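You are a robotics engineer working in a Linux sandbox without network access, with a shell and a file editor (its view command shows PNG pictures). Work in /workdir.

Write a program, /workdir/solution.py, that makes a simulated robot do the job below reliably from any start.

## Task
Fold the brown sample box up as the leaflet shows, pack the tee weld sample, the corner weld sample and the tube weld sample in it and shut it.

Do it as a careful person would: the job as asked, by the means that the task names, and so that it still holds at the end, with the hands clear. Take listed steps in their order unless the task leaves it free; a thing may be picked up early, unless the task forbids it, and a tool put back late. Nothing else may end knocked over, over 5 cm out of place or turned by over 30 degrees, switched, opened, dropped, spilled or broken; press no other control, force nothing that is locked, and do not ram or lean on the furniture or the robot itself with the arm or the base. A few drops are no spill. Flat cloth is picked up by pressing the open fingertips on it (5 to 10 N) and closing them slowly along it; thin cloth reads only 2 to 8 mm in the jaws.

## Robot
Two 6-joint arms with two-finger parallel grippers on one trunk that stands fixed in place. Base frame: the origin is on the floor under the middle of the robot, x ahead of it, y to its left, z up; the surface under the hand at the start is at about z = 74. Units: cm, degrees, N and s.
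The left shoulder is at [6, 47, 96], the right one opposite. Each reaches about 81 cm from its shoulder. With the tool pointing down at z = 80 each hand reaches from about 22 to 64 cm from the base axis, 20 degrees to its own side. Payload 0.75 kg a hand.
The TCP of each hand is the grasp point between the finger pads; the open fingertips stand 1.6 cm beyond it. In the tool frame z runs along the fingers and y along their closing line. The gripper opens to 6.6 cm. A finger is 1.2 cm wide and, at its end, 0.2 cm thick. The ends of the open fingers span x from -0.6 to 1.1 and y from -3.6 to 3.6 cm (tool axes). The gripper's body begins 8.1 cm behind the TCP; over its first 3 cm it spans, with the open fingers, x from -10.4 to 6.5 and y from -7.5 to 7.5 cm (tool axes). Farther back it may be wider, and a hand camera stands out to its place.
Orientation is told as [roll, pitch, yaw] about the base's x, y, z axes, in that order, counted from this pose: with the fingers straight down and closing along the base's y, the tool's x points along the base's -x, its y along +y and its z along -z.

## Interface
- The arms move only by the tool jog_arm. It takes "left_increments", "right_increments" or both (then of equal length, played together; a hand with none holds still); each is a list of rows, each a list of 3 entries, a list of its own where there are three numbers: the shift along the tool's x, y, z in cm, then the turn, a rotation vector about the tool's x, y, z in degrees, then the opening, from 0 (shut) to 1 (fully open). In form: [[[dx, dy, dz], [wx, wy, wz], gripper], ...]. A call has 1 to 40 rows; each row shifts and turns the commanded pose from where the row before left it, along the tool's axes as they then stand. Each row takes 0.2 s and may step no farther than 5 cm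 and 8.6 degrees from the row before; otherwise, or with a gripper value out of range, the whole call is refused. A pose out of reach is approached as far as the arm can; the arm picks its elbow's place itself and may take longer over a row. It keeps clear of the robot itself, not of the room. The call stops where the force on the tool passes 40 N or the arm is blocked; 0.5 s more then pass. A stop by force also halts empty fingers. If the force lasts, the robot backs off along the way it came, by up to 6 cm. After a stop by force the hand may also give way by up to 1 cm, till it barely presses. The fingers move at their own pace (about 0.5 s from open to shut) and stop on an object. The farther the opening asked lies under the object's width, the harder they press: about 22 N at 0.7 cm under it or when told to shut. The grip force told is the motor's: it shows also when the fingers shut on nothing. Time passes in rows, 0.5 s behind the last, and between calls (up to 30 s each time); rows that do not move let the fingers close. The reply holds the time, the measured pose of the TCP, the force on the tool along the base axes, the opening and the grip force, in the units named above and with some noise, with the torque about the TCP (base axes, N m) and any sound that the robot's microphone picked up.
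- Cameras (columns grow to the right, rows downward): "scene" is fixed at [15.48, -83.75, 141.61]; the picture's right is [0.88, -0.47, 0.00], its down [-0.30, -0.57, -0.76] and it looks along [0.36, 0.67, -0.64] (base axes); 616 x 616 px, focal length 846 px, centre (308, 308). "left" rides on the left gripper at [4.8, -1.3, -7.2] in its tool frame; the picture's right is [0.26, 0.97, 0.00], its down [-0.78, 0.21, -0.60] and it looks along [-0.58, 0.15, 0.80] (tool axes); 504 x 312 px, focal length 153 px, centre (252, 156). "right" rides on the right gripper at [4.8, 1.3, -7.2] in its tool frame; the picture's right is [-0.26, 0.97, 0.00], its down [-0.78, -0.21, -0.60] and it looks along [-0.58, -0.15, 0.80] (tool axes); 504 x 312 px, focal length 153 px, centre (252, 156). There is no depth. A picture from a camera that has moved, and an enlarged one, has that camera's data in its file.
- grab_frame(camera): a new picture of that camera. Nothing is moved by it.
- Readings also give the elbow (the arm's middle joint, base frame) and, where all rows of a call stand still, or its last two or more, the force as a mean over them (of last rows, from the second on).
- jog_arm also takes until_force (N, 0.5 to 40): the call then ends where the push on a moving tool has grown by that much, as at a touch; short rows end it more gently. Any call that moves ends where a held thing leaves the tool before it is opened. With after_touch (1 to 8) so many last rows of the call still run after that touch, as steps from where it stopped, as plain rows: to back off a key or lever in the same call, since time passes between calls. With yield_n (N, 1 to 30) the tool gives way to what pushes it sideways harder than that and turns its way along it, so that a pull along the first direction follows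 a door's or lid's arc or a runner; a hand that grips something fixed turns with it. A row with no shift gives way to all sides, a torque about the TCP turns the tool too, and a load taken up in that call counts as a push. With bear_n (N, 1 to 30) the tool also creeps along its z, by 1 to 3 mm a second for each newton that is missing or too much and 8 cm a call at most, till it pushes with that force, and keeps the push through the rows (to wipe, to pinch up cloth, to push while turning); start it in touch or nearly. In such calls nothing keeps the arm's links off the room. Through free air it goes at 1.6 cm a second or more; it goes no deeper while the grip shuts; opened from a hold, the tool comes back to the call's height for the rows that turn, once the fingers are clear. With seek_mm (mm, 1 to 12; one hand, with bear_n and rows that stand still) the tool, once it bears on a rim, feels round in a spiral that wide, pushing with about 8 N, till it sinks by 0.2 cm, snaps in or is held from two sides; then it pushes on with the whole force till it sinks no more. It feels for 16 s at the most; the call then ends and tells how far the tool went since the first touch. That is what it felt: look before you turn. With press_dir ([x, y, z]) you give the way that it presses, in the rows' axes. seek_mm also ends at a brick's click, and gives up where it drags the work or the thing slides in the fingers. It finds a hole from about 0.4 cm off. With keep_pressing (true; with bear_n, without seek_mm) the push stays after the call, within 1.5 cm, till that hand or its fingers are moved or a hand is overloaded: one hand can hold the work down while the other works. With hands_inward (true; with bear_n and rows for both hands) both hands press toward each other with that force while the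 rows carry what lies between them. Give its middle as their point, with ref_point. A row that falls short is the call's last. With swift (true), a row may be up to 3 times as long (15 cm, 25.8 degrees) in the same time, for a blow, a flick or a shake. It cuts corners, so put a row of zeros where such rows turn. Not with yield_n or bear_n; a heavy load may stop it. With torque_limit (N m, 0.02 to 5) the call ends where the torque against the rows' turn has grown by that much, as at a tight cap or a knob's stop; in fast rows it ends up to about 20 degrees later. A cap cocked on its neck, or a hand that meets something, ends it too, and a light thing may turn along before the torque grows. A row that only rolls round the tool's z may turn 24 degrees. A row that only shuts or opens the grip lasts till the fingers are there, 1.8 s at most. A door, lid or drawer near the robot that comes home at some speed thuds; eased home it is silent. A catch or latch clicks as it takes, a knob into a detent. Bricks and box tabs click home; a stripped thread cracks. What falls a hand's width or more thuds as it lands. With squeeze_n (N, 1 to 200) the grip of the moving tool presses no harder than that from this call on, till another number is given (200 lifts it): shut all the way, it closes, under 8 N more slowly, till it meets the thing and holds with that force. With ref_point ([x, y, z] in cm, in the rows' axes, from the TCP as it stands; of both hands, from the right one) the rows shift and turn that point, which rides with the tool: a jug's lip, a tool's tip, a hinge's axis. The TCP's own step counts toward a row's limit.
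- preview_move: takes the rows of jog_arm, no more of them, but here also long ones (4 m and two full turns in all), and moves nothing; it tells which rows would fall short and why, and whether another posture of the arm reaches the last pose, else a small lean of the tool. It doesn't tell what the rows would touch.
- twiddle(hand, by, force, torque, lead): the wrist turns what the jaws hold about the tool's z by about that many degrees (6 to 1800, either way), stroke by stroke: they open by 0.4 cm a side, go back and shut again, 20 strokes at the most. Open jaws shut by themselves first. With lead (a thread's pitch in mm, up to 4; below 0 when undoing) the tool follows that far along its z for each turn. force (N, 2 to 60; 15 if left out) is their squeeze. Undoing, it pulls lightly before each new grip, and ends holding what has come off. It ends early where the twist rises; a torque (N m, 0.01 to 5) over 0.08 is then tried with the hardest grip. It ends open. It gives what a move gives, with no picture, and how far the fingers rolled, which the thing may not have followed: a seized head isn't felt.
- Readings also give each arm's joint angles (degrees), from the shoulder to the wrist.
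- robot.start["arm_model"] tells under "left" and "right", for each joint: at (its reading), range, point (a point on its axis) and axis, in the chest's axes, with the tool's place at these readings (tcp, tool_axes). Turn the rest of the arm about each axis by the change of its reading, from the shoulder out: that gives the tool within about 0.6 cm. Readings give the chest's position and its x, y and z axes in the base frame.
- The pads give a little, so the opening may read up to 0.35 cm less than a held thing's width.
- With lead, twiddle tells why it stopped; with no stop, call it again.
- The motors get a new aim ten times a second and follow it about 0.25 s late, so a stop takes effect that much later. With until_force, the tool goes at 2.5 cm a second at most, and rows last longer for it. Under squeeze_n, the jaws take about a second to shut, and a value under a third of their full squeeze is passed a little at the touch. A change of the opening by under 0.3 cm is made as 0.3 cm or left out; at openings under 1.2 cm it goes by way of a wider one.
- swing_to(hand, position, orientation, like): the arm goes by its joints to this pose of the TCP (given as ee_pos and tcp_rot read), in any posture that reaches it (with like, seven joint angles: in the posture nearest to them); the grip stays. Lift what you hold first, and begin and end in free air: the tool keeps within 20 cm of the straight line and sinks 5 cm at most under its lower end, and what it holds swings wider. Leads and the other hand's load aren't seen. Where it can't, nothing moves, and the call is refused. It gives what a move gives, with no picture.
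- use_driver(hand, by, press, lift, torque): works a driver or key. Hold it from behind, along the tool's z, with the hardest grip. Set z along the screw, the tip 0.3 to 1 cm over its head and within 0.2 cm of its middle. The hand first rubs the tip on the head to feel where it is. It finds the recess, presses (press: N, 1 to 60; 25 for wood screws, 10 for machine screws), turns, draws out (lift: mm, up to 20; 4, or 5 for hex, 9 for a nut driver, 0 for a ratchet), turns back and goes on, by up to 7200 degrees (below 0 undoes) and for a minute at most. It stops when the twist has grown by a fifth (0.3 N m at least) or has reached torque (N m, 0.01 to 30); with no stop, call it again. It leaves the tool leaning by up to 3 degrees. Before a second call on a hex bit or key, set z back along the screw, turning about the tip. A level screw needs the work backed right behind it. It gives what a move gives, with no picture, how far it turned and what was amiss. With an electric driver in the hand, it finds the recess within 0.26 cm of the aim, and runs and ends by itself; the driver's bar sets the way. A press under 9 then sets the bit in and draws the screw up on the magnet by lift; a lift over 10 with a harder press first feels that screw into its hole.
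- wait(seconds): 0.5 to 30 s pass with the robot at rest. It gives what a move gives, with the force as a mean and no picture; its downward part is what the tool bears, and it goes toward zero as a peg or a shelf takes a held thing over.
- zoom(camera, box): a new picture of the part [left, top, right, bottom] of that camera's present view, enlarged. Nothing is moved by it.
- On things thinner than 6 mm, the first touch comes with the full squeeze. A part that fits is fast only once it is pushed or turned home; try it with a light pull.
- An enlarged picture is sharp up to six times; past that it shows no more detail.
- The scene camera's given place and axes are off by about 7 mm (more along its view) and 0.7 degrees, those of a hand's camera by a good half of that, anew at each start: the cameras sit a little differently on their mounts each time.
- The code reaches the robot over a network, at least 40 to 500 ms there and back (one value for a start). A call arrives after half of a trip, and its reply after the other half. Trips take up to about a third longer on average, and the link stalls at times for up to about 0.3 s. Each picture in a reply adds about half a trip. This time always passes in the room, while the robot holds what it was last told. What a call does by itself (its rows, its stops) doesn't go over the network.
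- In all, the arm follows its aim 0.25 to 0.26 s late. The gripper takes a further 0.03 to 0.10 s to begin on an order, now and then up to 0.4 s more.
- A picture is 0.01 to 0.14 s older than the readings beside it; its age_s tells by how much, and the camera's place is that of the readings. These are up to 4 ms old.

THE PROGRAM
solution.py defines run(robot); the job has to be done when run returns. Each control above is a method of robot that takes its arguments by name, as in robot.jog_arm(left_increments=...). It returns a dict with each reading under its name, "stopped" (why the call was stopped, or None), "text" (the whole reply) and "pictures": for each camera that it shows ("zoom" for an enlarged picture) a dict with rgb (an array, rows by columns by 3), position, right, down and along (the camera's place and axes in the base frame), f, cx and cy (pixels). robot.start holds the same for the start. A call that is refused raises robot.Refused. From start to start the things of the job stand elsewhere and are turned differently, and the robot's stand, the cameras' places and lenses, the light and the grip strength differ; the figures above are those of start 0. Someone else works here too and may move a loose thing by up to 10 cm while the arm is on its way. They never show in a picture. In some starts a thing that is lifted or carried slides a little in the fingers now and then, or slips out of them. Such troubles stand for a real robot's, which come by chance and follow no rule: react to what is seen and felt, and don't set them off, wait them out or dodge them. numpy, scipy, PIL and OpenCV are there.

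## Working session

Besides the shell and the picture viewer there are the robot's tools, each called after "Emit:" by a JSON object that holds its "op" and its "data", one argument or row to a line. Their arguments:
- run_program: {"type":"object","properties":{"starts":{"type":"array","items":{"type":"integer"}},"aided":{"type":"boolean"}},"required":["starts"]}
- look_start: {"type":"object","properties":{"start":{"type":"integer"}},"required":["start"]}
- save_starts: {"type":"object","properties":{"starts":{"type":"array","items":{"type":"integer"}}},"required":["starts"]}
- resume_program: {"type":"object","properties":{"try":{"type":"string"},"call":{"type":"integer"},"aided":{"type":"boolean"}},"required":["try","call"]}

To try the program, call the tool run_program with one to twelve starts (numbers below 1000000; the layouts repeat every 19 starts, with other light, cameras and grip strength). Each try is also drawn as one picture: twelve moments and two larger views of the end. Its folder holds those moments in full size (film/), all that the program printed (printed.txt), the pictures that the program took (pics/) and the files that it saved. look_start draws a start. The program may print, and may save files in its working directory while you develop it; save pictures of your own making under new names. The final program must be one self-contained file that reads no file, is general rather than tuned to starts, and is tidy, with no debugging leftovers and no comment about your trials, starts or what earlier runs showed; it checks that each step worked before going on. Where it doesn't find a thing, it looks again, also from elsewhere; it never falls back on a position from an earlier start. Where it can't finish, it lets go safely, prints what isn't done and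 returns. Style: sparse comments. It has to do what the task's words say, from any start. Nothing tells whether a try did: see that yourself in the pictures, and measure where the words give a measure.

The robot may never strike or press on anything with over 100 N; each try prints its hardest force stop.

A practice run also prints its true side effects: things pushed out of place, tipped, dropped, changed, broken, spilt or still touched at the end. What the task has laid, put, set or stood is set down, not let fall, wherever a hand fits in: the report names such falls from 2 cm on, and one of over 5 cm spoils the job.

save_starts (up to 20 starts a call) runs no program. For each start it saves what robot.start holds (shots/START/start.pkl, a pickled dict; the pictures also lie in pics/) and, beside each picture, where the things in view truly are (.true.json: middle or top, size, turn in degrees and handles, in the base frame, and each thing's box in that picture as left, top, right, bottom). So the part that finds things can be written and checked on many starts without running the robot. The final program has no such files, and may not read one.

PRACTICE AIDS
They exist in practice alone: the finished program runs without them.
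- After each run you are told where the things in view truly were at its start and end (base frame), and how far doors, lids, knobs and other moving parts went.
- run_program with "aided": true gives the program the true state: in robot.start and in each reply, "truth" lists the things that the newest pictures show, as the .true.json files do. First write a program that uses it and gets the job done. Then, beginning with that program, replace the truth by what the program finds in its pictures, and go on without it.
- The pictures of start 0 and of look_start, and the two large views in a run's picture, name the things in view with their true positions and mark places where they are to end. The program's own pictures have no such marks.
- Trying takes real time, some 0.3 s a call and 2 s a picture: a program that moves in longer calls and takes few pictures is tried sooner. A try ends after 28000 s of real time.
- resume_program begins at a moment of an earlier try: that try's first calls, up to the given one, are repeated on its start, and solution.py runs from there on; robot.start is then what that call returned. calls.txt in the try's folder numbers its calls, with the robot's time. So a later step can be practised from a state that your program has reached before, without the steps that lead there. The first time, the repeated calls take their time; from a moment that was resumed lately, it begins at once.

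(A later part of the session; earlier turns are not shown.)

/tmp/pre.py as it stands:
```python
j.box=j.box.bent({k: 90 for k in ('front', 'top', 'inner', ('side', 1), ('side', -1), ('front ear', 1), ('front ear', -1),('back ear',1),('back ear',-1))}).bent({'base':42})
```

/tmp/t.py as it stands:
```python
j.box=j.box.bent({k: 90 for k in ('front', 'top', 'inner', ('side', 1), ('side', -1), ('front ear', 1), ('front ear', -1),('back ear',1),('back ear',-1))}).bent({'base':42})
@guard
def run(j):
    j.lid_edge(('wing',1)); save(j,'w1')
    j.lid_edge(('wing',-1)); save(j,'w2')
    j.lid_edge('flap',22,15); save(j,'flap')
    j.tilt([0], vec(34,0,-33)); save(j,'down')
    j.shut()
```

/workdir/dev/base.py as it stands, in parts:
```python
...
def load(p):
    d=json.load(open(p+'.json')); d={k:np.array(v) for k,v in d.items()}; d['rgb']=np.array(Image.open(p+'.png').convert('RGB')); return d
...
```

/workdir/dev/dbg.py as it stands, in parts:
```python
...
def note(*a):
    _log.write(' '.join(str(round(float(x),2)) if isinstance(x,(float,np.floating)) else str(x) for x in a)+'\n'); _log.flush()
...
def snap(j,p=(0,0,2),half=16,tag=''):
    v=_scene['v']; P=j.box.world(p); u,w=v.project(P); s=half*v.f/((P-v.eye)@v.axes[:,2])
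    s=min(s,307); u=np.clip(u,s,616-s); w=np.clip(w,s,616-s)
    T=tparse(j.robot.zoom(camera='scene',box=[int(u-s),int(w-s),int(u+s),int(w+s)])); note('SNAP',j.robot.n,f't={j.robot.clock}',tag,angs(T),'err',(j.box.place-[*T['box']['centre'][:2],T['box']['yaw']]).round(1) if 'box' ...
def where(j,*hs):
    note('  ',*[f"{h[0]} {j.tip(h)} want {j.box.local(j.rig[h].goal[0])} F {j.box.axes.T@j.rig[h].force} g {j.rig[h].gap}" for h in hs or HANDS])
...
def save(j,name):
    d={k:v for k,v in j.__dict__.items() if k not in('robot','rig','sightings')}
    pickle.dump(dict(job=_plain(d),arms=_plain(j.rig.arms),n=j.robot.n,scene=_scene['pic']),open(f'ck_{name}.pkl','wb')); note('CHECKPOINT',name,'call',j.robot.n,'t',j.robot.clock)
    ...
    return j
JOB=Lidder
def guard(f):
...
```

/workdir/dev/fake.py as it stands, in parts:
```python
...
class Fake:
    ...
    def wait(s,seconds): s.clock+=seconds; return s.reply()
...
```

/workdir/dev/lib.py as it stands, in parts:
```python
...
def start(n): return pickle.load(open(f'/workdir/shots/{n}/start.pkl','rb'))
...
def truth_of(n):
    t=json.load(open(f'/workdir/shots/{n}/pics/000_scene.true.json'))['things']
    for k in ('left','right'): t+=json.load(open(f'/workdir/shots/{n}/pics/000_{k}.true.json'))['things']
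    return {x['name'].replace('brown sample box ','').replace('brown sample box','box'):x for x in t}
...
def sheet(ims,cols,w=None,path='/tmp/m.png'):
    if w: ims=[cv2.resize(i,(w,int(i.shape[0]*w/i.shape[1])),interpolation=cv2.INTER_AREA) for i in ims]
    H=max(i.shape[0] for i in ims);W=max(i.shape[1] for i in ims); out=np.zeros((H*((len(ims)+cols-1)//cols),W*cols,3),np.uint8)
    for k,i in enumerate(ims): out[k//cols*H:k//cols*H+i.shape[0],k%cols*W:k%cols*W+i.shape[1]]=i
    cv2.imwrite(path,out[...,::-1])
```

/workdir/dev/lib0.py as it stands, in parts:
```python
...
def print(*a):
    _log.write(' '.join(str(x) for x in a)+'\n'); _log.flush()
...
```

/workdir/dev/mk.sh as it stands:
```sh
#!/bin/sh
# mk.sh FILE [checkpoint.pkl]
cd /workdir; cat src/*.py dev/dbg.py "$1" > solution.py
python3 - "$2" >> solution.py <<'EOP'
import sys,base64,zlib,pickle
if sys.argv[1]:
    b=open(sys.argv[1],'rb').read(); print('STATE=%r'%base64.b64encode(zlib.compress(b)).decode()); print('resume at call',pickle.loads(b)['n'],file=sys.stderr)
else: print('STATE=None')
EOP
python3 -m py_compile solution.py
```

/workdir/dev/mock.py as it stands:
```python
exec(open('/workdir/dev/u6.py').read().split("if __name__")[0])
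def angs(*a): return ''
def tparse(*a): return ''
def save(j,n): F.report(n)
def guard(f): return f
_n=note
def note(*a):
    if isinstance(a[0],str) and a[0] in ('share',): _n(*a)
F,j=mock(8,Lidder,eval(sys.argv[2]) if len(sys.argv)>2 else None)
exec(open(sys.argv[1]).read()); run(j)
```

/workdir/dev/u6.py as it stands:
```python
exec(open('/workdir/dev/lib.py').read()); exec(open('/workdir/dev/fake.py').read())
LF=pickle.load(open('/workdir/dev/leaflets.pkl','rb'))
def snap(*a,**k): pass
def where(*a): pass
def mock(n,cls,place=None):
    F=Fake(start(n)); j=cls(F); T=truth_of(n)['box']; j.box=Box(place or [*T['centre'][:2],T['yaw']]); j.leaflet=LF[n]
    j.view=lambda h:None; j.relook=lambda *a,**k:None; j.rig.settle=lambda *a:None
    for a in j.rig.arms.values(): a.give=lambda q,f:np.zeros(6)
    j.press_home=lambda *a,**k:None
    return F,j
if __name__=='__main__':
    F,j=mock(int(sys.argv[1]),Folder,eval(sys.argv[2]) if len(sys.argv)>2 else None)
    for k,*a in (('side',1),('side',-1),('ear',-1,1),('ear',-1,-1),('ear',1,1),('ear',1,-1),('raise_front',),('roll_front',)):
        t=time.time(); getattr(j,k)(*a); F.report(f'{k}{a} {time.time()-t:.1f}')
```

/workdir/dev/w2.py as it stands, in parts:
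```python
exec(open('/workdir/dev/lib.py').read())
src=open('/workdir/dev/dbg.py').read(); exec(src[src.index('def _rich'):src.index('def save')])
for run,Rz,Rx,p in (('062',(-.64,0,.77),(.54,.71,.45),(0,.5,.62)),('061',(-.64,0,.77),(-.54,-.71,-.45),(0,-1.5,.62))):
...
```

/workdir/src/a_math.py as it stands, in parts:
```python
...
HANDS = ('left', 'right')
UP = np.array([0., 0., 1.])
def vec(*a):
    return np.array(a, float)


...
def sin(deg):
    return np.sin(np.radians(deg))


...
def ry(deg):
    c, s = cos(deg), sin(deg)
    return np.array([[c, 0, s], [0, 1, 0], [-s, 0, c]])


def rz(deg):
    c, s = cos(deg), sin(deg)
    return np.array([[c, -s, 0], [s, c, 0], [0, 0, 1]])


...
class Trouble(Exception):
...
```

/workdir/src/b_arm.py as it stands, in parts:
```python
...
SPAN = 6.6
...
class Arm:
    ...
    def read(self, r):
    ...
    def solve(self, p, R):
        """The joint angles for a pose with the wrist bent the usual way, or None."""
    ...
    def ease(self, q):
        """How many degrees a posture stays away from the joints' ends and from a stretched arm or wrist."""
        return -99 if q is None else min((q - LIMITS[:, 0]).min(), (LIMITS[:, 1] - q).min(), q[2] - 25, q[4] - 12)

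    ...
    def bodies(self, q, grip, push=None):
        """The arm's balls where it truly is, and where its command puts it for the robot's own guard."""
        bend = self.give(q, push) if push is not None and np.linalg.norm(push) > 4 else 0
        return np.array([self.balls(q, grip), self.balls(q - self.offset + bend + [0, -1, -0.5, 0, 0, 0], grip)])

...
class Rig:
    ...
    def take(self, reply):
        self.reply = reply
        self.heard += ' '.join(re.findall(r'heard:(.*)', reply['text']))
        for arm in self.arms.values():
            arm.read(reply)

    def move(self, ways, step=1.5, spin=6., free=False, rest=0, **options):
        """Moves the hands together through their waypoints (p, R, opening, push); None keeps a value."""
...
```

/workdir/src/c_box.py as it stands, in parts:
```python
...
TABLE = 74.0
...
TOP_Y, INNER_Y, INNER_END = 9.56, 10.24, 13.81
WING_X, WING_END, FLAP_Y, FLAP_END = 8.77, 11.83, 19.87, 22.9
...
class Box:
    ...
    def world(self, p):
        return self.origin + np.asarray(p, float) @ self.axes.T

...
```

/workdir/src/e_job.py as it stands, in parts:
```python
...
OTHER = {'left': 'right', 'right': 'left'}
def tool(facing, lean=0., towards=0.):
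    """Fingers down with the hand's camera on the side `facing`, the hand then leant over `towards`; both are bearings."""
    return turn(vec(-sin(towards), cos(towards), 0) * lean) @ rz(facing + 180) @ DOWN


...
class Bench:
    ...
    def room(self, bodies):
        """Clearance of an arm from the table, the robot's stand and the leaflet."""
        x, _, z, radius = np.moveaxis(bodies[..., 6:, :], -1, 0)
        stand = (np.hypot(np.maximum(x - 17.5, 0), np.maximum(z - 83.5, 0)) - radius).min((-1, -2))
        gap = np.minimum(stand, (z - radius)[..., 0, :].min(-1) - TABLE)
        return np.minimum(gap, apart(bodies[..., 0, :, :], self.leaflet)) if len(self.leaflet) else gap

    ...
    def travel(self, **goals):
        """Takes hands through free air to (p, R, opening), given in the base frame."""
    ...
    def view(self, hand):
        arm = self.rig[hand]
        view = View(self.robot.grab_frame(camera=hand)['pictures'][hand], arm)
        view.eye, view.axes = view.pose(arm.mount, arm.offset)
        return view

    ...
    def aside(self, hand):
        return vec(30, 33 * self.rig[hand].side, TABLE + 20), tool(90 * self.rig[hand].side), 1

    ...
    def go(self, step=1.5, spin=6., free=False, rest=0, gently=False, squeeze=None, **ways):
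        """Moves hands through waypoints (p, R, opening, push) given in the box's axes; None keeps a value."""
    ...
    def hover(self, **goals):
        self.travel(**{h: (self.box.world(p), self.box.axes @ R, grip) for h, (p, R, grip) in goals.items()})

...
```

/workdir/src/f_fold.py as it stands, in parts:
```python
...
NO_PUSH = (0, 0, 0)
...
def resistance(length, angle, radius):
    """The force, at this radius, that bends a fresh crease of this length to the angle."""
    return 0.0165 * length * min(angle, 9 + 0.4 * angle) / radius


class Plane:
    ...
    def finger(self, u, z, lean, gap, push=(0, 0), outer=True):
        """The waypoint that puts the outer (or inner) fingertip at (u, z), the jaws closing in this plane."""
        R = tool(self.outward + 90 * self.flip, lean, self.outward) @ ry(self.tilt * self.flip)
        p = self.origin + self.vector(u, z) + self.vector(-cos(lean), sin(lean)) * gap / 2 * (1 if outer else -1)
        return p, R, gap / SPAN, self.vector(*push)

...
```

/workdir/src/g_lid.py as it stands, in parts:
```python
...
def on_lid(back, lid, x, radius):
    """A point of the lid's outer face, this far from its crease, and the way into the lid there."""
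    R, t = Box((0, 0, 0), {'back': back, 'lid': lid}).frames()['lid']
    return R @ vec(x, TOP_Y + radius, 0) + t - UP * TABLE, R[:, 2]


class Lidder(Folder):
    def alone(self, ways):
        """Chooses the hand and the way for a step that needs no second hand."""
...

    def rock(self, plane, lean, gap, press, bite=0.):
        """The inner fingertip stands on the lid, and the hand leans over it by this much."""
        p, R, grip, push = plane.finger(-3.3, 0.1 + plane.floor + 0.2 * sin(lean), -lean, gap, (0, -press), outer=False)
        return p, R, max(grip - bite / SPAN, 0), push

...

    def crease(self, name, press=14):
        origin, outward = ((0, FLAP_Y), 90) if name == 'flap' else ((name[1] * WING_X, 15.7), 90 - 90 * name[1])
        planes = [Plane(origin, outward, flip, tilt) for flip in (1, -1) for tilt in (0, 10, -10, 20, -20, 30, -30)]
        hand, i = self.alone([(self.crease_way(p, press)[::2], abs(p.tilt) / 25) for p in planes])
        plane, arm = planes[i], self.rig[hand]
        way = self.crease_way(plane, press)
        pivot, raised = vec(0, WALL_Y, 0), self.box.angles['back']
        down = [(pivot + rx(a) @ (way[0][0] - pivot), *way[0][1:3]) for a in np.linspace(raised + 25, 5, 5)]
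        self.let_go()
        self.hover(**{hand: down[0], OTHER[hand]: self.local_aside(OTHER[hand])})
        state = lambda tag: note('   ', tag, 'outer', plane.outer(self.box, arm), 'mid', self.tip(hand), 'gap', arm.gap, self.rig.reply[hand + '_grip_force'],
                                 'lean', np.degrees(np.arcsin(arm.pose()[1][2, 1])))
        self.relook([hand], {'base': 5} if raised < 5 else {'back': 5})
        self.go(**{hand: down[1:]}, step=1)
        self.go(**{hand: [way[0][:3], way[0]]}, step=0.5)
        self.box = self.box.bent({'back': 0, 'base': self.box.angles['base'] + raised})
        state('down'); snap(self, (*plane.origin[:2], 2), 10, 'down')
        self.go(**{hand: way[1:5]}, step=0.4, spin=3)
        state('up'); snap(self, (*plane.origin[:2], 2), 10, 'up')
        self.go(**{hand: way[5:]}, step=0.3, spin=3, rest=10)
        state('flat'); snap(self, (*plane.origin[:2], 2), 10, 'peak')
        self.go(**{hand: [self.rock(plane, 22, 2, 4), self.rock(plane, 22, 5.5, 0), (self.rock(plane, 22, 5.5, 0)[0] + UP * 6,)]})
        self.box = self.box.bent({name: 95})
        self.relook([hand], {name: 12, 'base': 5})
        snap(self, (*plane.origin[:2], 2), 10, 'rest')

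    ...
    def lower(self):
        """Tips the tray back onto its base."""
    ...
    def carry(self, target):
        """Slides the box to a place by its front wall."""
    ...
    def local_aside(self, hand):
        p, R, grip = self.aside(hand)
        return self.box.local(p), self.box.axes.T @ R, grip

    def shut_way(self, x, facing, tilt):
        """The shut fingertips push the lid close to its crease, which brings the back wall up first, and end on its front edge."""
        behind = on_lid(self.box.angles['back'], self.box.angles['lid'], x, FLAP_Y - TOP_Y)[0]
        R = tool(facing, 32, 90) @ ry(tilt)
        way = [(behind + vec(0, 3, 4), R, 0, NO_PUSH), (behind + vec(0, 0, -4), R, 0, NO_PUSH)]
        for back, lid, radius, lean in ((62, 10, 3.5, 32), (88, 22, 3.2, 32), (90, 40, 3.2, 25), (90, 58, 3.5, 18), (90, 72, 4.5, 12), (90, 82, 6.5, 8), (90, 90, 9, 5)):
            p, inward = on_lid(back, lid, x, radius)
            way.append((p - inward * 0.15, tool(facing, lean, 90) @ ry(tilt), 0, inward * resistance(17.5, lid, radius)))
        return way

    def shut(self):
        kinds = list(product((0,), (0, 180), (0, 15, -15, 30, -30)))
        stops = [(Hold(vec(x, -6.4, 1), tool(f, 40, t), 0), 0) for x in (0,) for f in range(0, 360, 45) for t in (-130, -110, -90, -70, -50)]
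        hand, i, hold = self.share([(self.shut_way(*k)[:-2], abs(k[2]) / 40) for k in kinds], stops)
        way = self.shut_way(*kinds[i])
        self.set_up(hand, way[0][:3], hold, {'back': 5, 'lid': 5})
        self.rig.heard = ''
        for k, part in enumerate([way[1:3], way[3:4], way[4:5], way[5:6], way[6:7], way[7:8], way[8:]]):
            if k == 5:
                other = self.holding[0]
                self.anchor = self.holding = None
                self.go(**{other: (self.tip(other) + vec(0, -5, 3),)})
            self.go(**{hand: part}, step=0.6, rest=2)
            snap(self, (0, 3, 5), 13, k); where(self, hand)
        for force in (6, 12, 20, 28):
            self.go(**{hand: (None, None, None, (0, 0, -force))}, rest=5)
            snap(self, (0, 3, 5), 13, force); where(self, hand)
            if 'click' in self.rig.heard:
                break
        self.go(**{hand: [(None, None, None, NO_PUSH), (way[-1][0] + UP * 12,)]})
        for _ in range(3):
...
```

View /tmp/m.png

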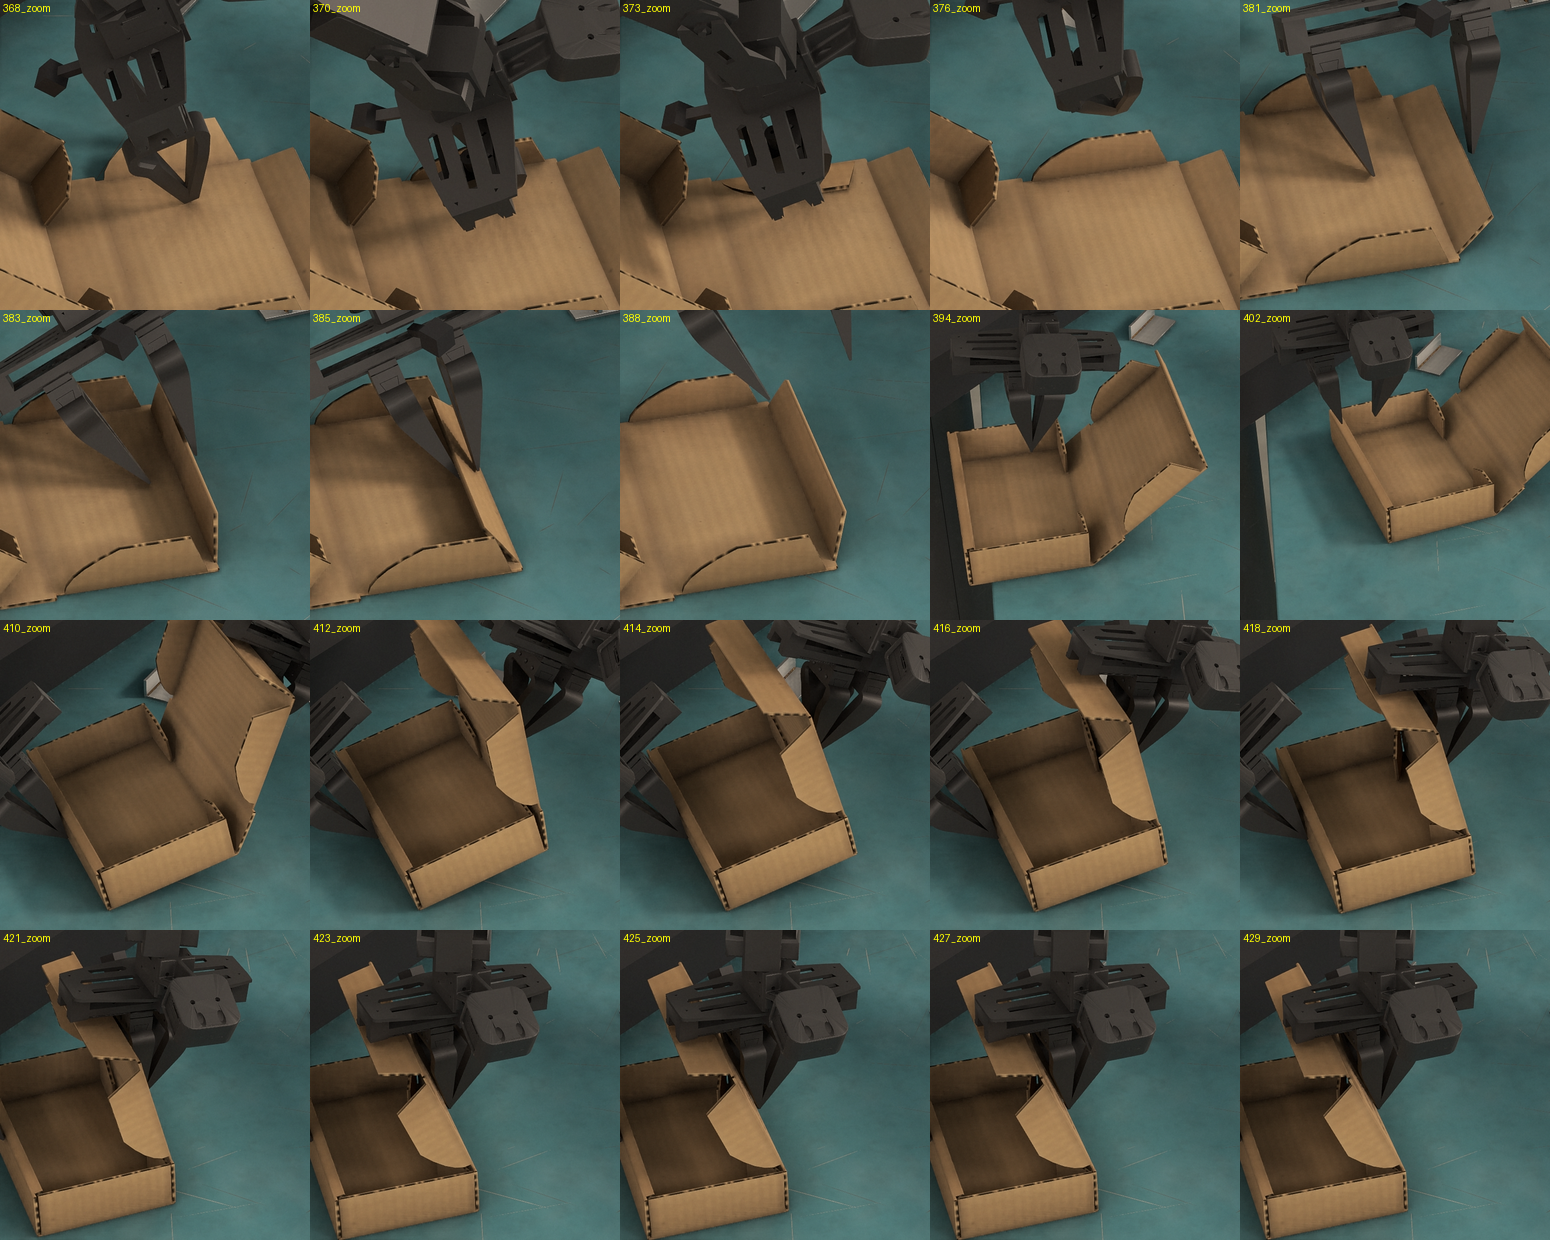

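```bash
cd /workdir
python3 - <<'EOF'
exec(open('dev/lib.py').read())
ims=[]
for n in range(19):
    S=start(n); t=json.load(open(f'shots/{n}/pics/000_scene.true.json'))['things']
    for x in t:
        if 'weld sample' in x['name'] and 'goal' not in x['name']:
            if n in (0,8): print(x)
            l,t_,r,b=x['box']; c=((l+r)//2,(t_+b)//2); im=np.pad(S['pictures']['scene']['rgb'],((50,50),(50,50),(0,0)))[int(c[1]):int(c[1])+100,int(c[0]):int(c[0])+100]
            if im.shape[:2]==(100,100) and n<12:
                im=cv2.resize(im,(250,250),interpolation=cv2.INTER_CUBIC); cv2.putText(im,f"{n} {x['name'][:4]} {x['yaw']:.0f}",(3,15),0,.55,(255,255,0),1); ims.append(im)
sheet(ims[:30],6)
EOF
```

```text
{'name': 'tee weld sample', 'centre': [28.5, -13.5, 75.0], 'size': [6.0, 4.0, 2.0], 'yaw': 110.0, 'tilt': 0, 'foot_top_z': [74.0, 76.0], 'box': [97, 350, 157, 398]}
{'name': 'corner weld sample', 'centre': [38.0, 8.0, 75.0], 'size': [6.0, 3.2, 2.0], 'yaw': 0.0, 'tilt': 0, 'foot_top_z': [74.0, 76.0], 'box': [117, 229, 169, 265]}
{'name': 'tube weld sample', 'centre': [26.1, -36.3, 75.0], 'size': [4.0, 4.0, 2.0], 'yaw': -33.0, 'tilt': 0, 'foot_top_z': [74.0, 76.0], 'box': [154, 511, 204, 554]}
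{'name': 'tee weld sample', 'centre': [39.6, 24.8, 75.0], 'size': [6.0, 4.0, 2.0], 'yaw': -35.0, 'tilt': 0, 'foot_top_z': [74.0, 76.0], 'box': [367, 269, 402, 298]}
{'name': 'corner weld sample', 'centre': [23.7, 20.0, 75.0], 'size': [6.0, 3.2, 2.0], 'yaw': 99.0, 'tilt': 0, 'foot_top_z': [74.0, 76.0], 'box': [277, 252, 309, 282]}
{'name': 'tube weld sample', 'centre': [62.7, -18.0, 75.0], 'size': [4.0, 4.0, 2.0], 'yaw': 59.0, 'tilt': 0, 'foot_top_z': [74.0, 76.0], 'box': [342, 479, 385, 514]}Traceback (most recent call last):
  File "<stdin>", line 8, in <module>
KeyError: 'box'
```

View /tmp/m.png

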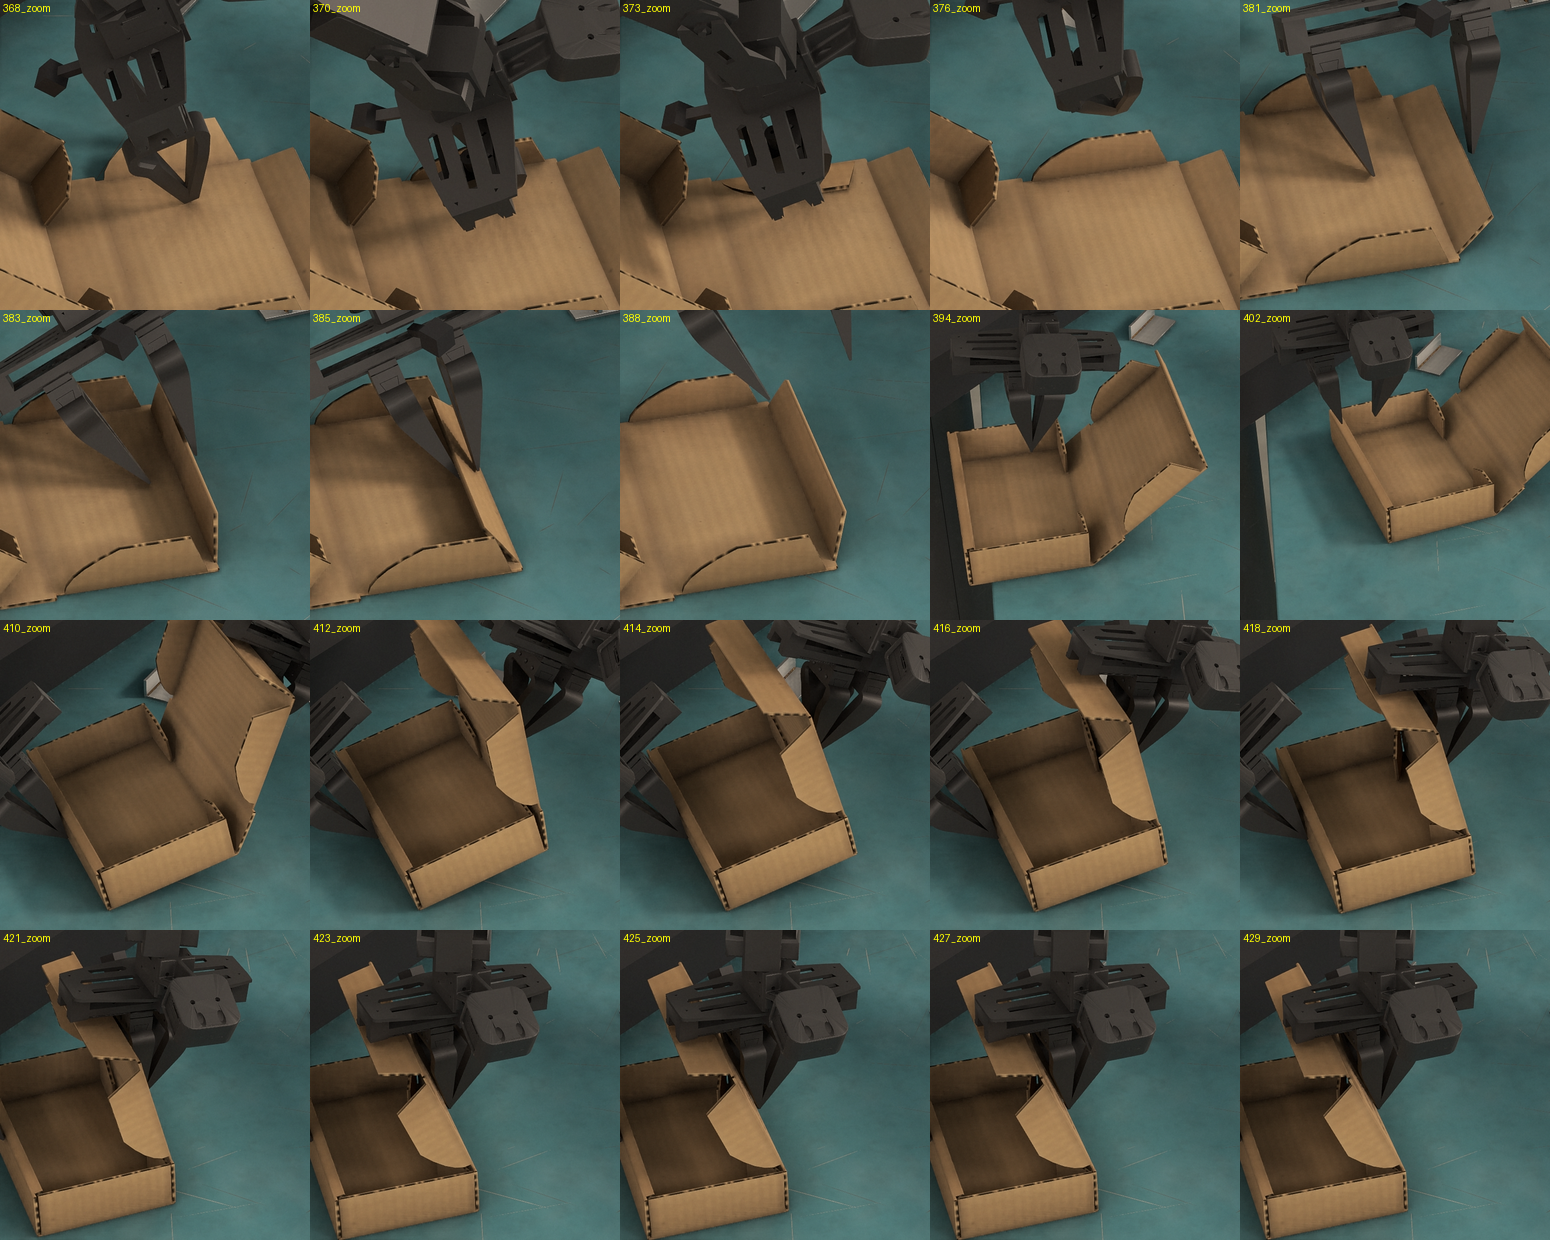

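```bash
cd /workdir && python3 - <<'EOF'
exec(open('dev/lib.py').read())
ims=[]
for n in range(19):
    S=start(n); t=json.load(open(f'shots/{n}/pics/000_scene.true.json'))['things']
    T=truth_of(n)
    print(n,[(k[:4],T[k]['centre'][:2],T[k]['yaw'],'' if any(x['name']==k and 'box' in x for x in t) else 'HID') if k in T else (k[:4],'?') for k in ('tee weld sample','corner weld sample','tube weld sample')])
    for x in t:
        if 'weld sample' in x['name'] and 'goal' not in x['name'] and 'box' in x:
            l,t_,r,b=x['box']; c=((l+r)//2,(t_+b)//2); im=np.pad(S['pictures']['scene']['rgb'],((45,45),(45,45),(0,0)))[int(c[1]):int(c[1])+90,int(c[0]):int(c[0])+90]
            if im.shape[:2]==(90,90):
                im=cv2.resize(im,(200,200),interpolation=cv2.INTER_CUBIC); cv2.putText(im,f"{n} {x['name'][:4]} {x['yaw']:.0f}",(3,15),0,.55,(255,255,0),1); ims.append(im)
sheet(ims[:28],7,path='/tmp/s.png')
EOF
```

```text
0 [('tee ', [28.5, -13.5], 110.0, ''), ('corn', [38.0, 8.0], 0.0, ''), ('tube', [26.1, -36.3], -33.0, '')]
1 [('tee ', [42.0, 33.8], -104.0, ''), ('corn', [32.4, 24.4], 0.0, ''), ('tube', [49.0, -17.0], 41.0, '')]
2 [('tee ', [24.0, 7.6], 24.0, ''), ('corn', [35.1, 26.5], 74.0, ''), ('tube', [64.9, -13.8], -152.0, '')]
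3 [('tee ', [22.3, 22.8], -1.0, ''), ('corn', [27.9, 33.6], 73.0, ''), ('tube', [55.1, -1.7], -70.0, '')]
4 [('tee ', [31.3, 31.0], 63.0, ''), ('corn', [28.4, 18.1], 101.0, ''), ('tube', [48.2, -16.7], -86.0, '')]
5 [('tee ', [26.9, 12.7], -14.0, ''), ('corn', [32.5, 22.8], 52.0, ''), ('tube', [54.0, -20.4], -80.0, '')]
6 [('tee ', [28.0, 19.1], 24.0, ''), ('corn', [24.0, 27.9], 164.0, ''), ('tube', [53.9, -16.9], 83.0, '')]
7 [('tee ', [34.2, 21.3], 0.0, ''), ('corn', [62.2, 21.0], -143.0, ''), ('tube', [40.5, -18.0], -156.0, '')]
8 [('tee ', [39.6, 24.8], -35.0, ''), ('corn', [23.7, 20.0], 99.0, ''), ('tube', [62.7, -18.0], 59.0, '')]
9 [('tee ', [27.0, -5.0], 18.0, ''), ('corn', [36.0, 11.4], -135.0, ''), ('tube', [27.6, -45.2], -143.0, '')]
10 [('tee ', [35.9, 34.5], 124.0, ''), ('corn', [24.6, 31.6], -96.0, ''), ('tube', [52.8, -5.5], -95.0, '')]
11 [('tee ', [35.7, 30.4], 58.0, ''), ('corn', [25.5, 32.5], -79.0, ''), ('tube', [52.6, -7.5], 123.0, '')]
12 [('tee ', [27.7, 23.3], -3.0, ''), ('corn', [43.9, 33.5], -1.0, ''), ('tube', [29.0, -13.8], 9.0, '')]
13 [('tee ', [37.4, 15.7], -55.0, ''), ('corn', [51.5, 9.7], 161.0, ''), ('tube', [38.7, -29.1], -5.0, '')]
14 [('tee ', [52.8, 22.2], 81.0, ''), ('corn', [34.3, 20.8], 90.0, ''), ('tube', [44.7, -22.8], 49.0, '')]
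15 [('tee ', [41.3, 22.4], 65.0, ''), ('corn', [41.3, 11.2], -83.0, ''), ('tube', [30.3, -27.7], 121.0, '')]
16 [('tee ', [59.3, 14.1], 152.0, ''), ('corn', [28.6, 19.8], -7.0, ''), ('tube', [36.2, -28.5], 78.0, 'HID')]
17 [('tee ', [35.3, 31.4], -142.0, ''), ('corn', [29.1, 25.3], -23.0, ''), ('tube', [61.0, -7.0], 22.0, '')]
18 [('tee ', [32.9, 24.6], -150.0, ''), ('corn', [36.7, 33.1], -38.0, ''), ('tube', [59.5, -7.3], 172.0, '')]
```

View /tmp/s.png

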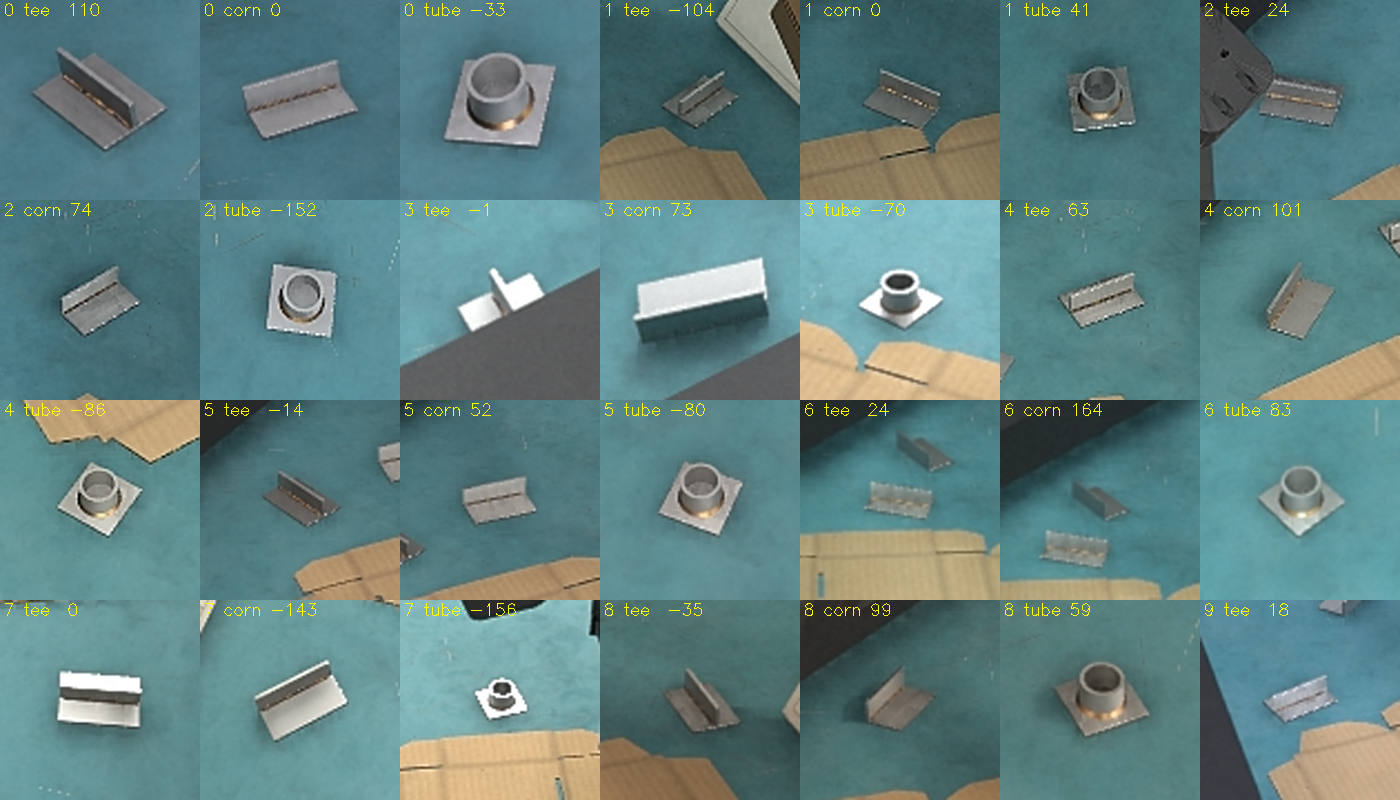

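```bash
cd /workdir && python3 - <<'EOF'
s=open('/workdir/src/g_lid.py').read()
a=s.index("    def rock("); b=s.index("    def crease(")
s=s[:a]+'''    def rock(self, plane, lean, gap, push):
        """The inner fingertip stands on the lid, and the hand leans over it by this much."""
        return plane.finger(-3.8, 0.1 + plane.floor + 0.2 * sin(lean), -lean, gap, push, outer=False)

    def crease_way(self, plane, press):
        return [self.rock(plane, lean, gap, (-inward, -press)) for lean, gap, inward in (
            (4, SPAN, 0), (9, 5.9, 1), (17, 5, 2), (24, 4.2, 2), (27, 3.3, 2), (26, 2.6, 2), (22, 2, 2), (15, 1.6, 2), (7, 1.5, 1))]

'''+s[b:]
s=s.replace("self.go(**{hand: way[5:]}, step=0.3, spin=3, rest=10)","self.go(**{hand: way[5:]}, step=0.3, spin=3, rest=hold)")
s=s.replace("def crease(self, name, press=14):","def crease(self, name, press=17, hold=10):")
s=s.replace("self.go(**{hand: [self.rock(plane, 22, 2, 4), self.rock(plane, 22, 5.5, 0), (self.rock(plane, 22, 5.5, 0)[0] + UP * 6,)]})",
 "self.go(**{hand: [self.rock(plane, 12, 1.6, (0, -3)), self.rock(plane, 22, 3.5, (0, -3)), self.rock(plane, 15, 6, (0, 0)), (self.rock(plane, 15, 6, (0, 0))[0] + UP * 6,)]})")
a=s.index("    def shut_way(")
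s=s[:a]+'''    def shut_way(self, x, facing, tilt):
        """The shut fingertips stroke the lid forward, which keeps the back wall up, and end on its front edge."""
        behind = on_lid(self.box.angles['back'], self.box.angles['lid'], x, FLAP_Y - TOP_Y)[0]
        R = tool(facing, 25, 90) @ ry(tilt)
        way = [(behind + vec(0, 3.5, 4), R, 0, NO_PUSH), (behind + vec(0, 3.5, -2), R, 0, NO_PUSH)]
        for back, lid, radius, lean in ((58, 10, 7.5, 25), (72, 18, 7.5, 25), (82, 32, 7.8, 22), (90, 46, 8.3, 18), (90, 60, 8.8, 12),
                                        (86, 72, 8.8, 8), (85, 82, 8.8, 5), (90, 90, 9.2, 5)):
            p, inward = on_lid(back, lid, x, radius)
            way.append((p - inward * 0.2, tool(facing, lean, 90) @ ry(tilt), 0, inward * resistance(17.5, lid, radius)))
        return way

    def shut(self):
        kinds = list(product((0,), (0, 180), (0, 15, -15, 30, -30)))
        hand, i = self.alone([(self.shut_way(*k), abs(k[2]) / 40) for k in kinds])
        way = self.shut_way(*kinds[i])
        self.hover(**{hand: way[0][:3], OTHER[hand]: self.local_aside(OTHER[hand])})
        self.rig.heard = ''
        for k, part in enumerate([way[1:4], way[4:5], way[5:6], way[6:7], way[7:8], way[8:9], way[9:]]):
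            self.go(**{hand: part}, step=0.6, rest=1)
            snap(self, (0, 0, 5), 13, k); where(self, hand)
        for force in (6, 12, 20, 28):
            self.go(**{hand: (None, None, None, (0, 0, -force))}, rest=5)
            snap(self, (0, 0, 5), 13, force); where(self, hand)
            if 'click' in self.rig.heard:
                break
        self.go(**{hand: [(None, None, None, NO_PUSH), (way[-1][0] + UP * 12,)]})
        for _ in range(3):
            snap(self, (0, 0, 5), 13, 'after')
            self.rig.take(self.robot.wait(seconds=10))
'''
open('/workdir/src/g_lid.py','w').write(s)
open('/workdir/src/h_pack.py','w').write('''# ---------------------------------------------------------------- the samples

GRASPS = {'tee': (0, 2.4), 'corner': (1.45, 2.4), 'tube': (0, 4.8)}


class Packer(Lidder):
    def grasp(self, name, place, turned, tilt):
        """The hand on a sample that stands at a place; the jaws take its upright part."""
        A = rz(place[2])
        return vec(*place[:2], TABLE + 0.75 + 0.5 * abs(sin(tilt))) + A[:, 1] * GRASPS[name][0], A @ tool(turned) @ ry(tilt)

    def margin_at(self, hand, p, R, grip):
        arm = self.rig[hand]
        q = arm.solve(p, R)
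        return -9 if arm.ease(q) < 0 else min(arm.ease(q) / 4, self.room(arm.bodies(q, grip)))

    def pack(self, name, place, slot):
        opening, best = GRASPS[name][1] / SPAN, (0,)
        for hand, turned, tilt in product(HANDS, range(0, 360, 90 if name == 'tube' else 180), (0, 10, -10, 20, -20, 30, -30, 40, -40)):
            here = self.grasp(name, place, turned, tilt)
            first = min(self.margin_at(hand, here[0] + UP * z, here[1], opening) for z in (0, 6))
            for yaw in range(90, 450, 90 if name == 'tube' else 180) if first > 0 else ():
                there = self.grasp(name, (*self.box.world((slot, 0.3, 0))[:2], self.box.place[2] + yaw), turned, tilt)
                least = min(first, *(self.margin_at(hand, there[0] + UP * z, there[1], opening) for z in (0, 7)))
                if least > 0:
                    best = max(best, (9 + min(least, 3) - abs(tilt) / 15, hand, here, there), key=lambda b: b[0])
        if len(best) == 1:
            raise Trouble('no hand can reach the %s sample' % name)
        _, hand, (p, R), (P, Q) = best
        note('pack', name, hand, best[0])
        self.travel(**{hand: (p + UP * 6, R, opening), OTHER[hand]: self.aside(OTHER[hand])})
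        self.view(hand)
        self.rig.move({hand: [(p,)]}, free=True)
        self.rig.move({hand: [(None, None, 0)]}, rest=2)
        note('gap', self.rig[hand].gap)
        self.travel(**{hand: (P + UP * 7, Q, 0)})
        self.view(hand)
        self.rig.move({hand: [(P + UP * 1.5,)]}, free=True)
        self.rig.move({hand: [(P + UP * 0.2,)]}, step=0.5)
        self.rig.move({hand: [(None, None, opening * 0.8), (), (P + UP * 7,)]})
        snap(self, (0, 0, 2), 12, name)
''')
s=open('/workdir/dev/dbg.py').read().replace('JOB=Lidder','JOB=Packer'); open('/workdir/dev/dbg.py','w').write(s)
s=open('/workdir/dev/mock.py').read().replace('Lidder','Packer'); open('/workdir/dev/mock.py','w').write(s)
EOF
cat > dev/f3.py <<'EOF'
@guard
def run(j):
    j.crease('flap',hold=50); j.crease(('wing',1)); save(j,'creased')
    j.lower(); save(j,'down')
    j.carry(vec(34,-2,-33)); save(j,'C')
    for n,p,s in (('tee',(39.6,24.8,-35),-5),('corner',(23.7,20,99),0),('tube',(62.7,-18,59),5)): j.pack(n,vec(*p)+[-.3,-.4,0],s)
    save(j,'packed')
    j.shut()
EOF
cat /tmp/pre.py dev/f3.py > /tmp/t.py; python3 dev/mock.py /tmp/t.py "(33,-13,-42)"; dev/mk.sh dev/f3.py runs/068_start8/ck_c-1.pkl
```

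```text
share left 6 1.8
share right 10 2.2
creased        t=44 apart/easeL/easeR/lowL/lowR [13.9 13.5 16.2  4.6  5.5]
share right 26 3.0
down           t=51 apart/easeL/easeR/lowL/lowR [23.2 52.3 25.2 27.7  6.6]
share right 5 3.0
C              t=61 apart/easeL/easeR/lowL/lowR [23.5 50.9 27.6 27.4  8.4]Traceback (most recent call last):
  File "/workdir/dev/mock.py", line 10, in <module>
    exec(open(sys.argv[1]).read()); run(j)
                                    ~~~^^^
  File "<string>", line 7, in run
  File "/workdir/src/h_pack.py", line 28, in pack
    raise Trouble('no hand can reach the %s sample' % name)
Trouble: no hand can reach the corner sample
resume at call 325
```

```bash
cd /workdir && python3 - <<'EOF'
s=open('/workdir/src/h_pack.py').read()
s=s.replace("def grasp(self, name, place, turned, tilt):","def grasp(self, name, place, turned, tilt, lean=0):")
s=s.replace("A @ tool(turned) @ ry(tilt)","A @ tool(turned, lean, 90) @ ry(tilt)").replace("TABLE + 0.75","TABLE + 0.85")
s=s.replace("for hand, turned, tilt in product(HANDS, range(0, 360, 90 if name == 'tube' else 180), (0, 10, -10, 20, -20, 30, -30, 40, -40)):","for hand, turned, tilt, lean in product(HANDS, range(0, 360, 90 if name == 'tube' else 180), (0, 10, -10, 20, -20, 30, -30, 40, -40), (0, 10, -10)):")
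s=s.replace("self.grasp(name, place, turned, tilt)\n","self.grasp(name, place, turned, tilt, lean)\n").replace("- abs(tilt) / 15,","- abs(tilt) / 15 - abs(lean) / 8,")
open('/workdir/src/h_pack.py','w').write(s)
EOF
python3 dev/mock.py /tmp/t.py "(33,-13,-42)"; dev/mk.sh dev/f3.py runs/068_start8/ck_c-1.pkl
```

```text
share left 6 1.8
share right 10 2.2
creased        t=44 apart/easeL/easeR/lowL/lowR [13.9 13.5 16.2  4.6  5.5]
share right 26 3.0
down           t=51 apart/easeL/easeR/lowL/lowR [23.2 52.3 25.2 27.7  6.6]
share right 5 3.0
C              t=61 apart/easeL/easeR/lowL/lowR [23.5 50.9 27.6 27.4  8.4]
packed         t=105 apart/easeL/easeR/lowL/lowR [12.5 13.9 12.7  7.9  4.8]
share left 5 2.6305570666018525resume at call 325
```

Emit:
{"op": "resume_program", "data": {
  "try": "068_start8",
  "call": 325,
  "aided": true
}}

```text
start 8: the program ran to its end; ended at 703 s after 98 calls; force stops 0; side effects: none; picture: runs/069_start8/film.png
truly, at the start (base frame, cm): brown sample box middle [36.2, -3.8, 74.1], turned -35.0 degrees; tee weld sample middle [39.6, 24.8, 75.0], turned -35.0 degrees; brown sample box inside top [36.3, -3.6, 74.3], turned -35.0 degrees; corner weld sample middle [23.7, 20.0, 75.0], turned 99.0 degrees; tube weld sample middle [62.7, -18.0, 75.0], turned 59.0 degrees; brown sample box right front ear middle [40.7, -16.5, 74.1], turned to -0.0 degrees (shut 90.0, open 0.0); brown sample box right side middle [45.2, -10.2, 74.1], turned to 0.0 degrees (shut 90.0, open 0.0); brown sample box wall top middle [30.4, -11.8, 74.1], turned to -0.0 degrees (shut 90.0, open 0.0); brown sample box front wall middle [31.7, -10.0, 74.1], turned to -0.0 degrees (shut 90.0, open 0.0); brown sample box inner wall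 middle [29.1, -13.7, 74.1], turned to -0.0 degrees (shut 90.0, open 0.0); brown sample box right back ear middle [49.6, -4.0, 74.1], turned to 0.0 degrees (shut 90.0, open 0.0); brown sample box left lid wing middle [36.6, 14.3, 74.1], turned to 0.0 degrees (shut 90.0, open 0.0); brown sample box left back ear middle [31.5, 8.8, 74.1], turned to 0.0 degrees (shut 90.0, open 0.0); brown sample box back wall middle [40.6, 2.5, 74.1], turned to -0.0 degrees (shut 90.0, open 0.0); brown sample box left front ear middle [22.6, -3.7, 74.1], turned to -0.0 degrees (shut 90.0, open 0.0); brown sample box left side middle [27.1, 2.7, 74.1], turned to 0.0 degrees (shut 90.0, open 0.0)
truly, at the end (base frame, cm): brown sample box middle [28.4, -11.0, 74.1], turned -30.0 degrees; tee weld sample middle [24.5, -8.0, 75.3], turned 60.0 degrees; brown sample box inside top [28.5, -10.9, 74.3], turned -30.0 degrees; corner weld sample middle [28.6, -10.3, 75.3], turned 60.0 degrees; tube weld sample middle [33.1, -12.6, 75.3], turned -28.0 degrees; brown sample box lid flap middle [34.8, -0.1, 86.1], turned to 103.1 degrees (shut 90.0, open 0.0); brown sample box lid middle [34.0, -1.4, 81.3], turned to 7.5 degrees (shut 90.0, open 0.0); brown sample box right lid wing middle [40.8, -6.5, 82.3], turned to 100.4 degrees (shut 90.0, open 0.0); brown sample box left lid wing middle [26.2, 2.0, 82.3], turned to 96.8 degrees (shut 90.0, open 0.0); brown sample box back wall middle [31.9, -5.0, 75.6], turned to 48.4 degrees (shut 90.0, open 0.0); brown sample box right back ear middle [37.0, -10.0, 76.0], turned to 91.9 degrees (shut 90.0, open 0.0); brown sample box left back ear middle [25.0, -3.0, 76.1], turned to 92.0 degrees (shut 90.0, open 0.0); brown sample box wall top middle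 [25.7, -15.6, 78.1], turned to 79.9 degrees (shut 90.0, open 0.0); brown sample box right side middle [36.2, -15.6, 76.1], turned to 91.4 degrees (shut 90.0, open 0.0); brown sample box inner wall middle [25.9, -15.3, 76.3], turned to 98.8 degrees (shut 90.0, open 0.0); brown sample box left side middle [20.5, -6.4, 76.1], turned to 89.4 degrees (shut 90.0, open 0.0)
truly, parts that move: brown sample box right front ear turns from 90 (shut) to 0 (open) degrees: -0 at the start, -0 to 89.5 on the way, 89.5 at the end; brown sample box right side turns from 90 (shut) to 0 (open) degrees: 0 at the start, 0 to 91.5 on the way, 91.4 at the end; brown sample box wall top turns from 90 (shut) to 0 (open) degrees: -0 at the start, -0 to 80.5 on the way, 79.9 at the end; brown sample box front wall turns from 90 (shut) to 0 (open) degrees: -0 at the start, -0 to 90 on the way, 89.3 at the end; brown sample box inner wall turns from 90 (shut) to 0 (open) degrees: -0 at the start, -0 to 100.3 on the way, 98.8 at the end; brown sample box right back ear turns from 90 (shut) to 0 (open) degrees: 0 at the start, 0 to 92.2 on the way, 91.9 at the end; brown sample box left lid wing turns from 90 (shut) to 0 (open) degrees: 0 at the start, 0 to 172 on the way, 96.8 at the end; brown sample box left back ear turns from 90 (shut) to 0 (open) degrees: 0 at the start, 0 to 92 on the way, 92 at the end
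```

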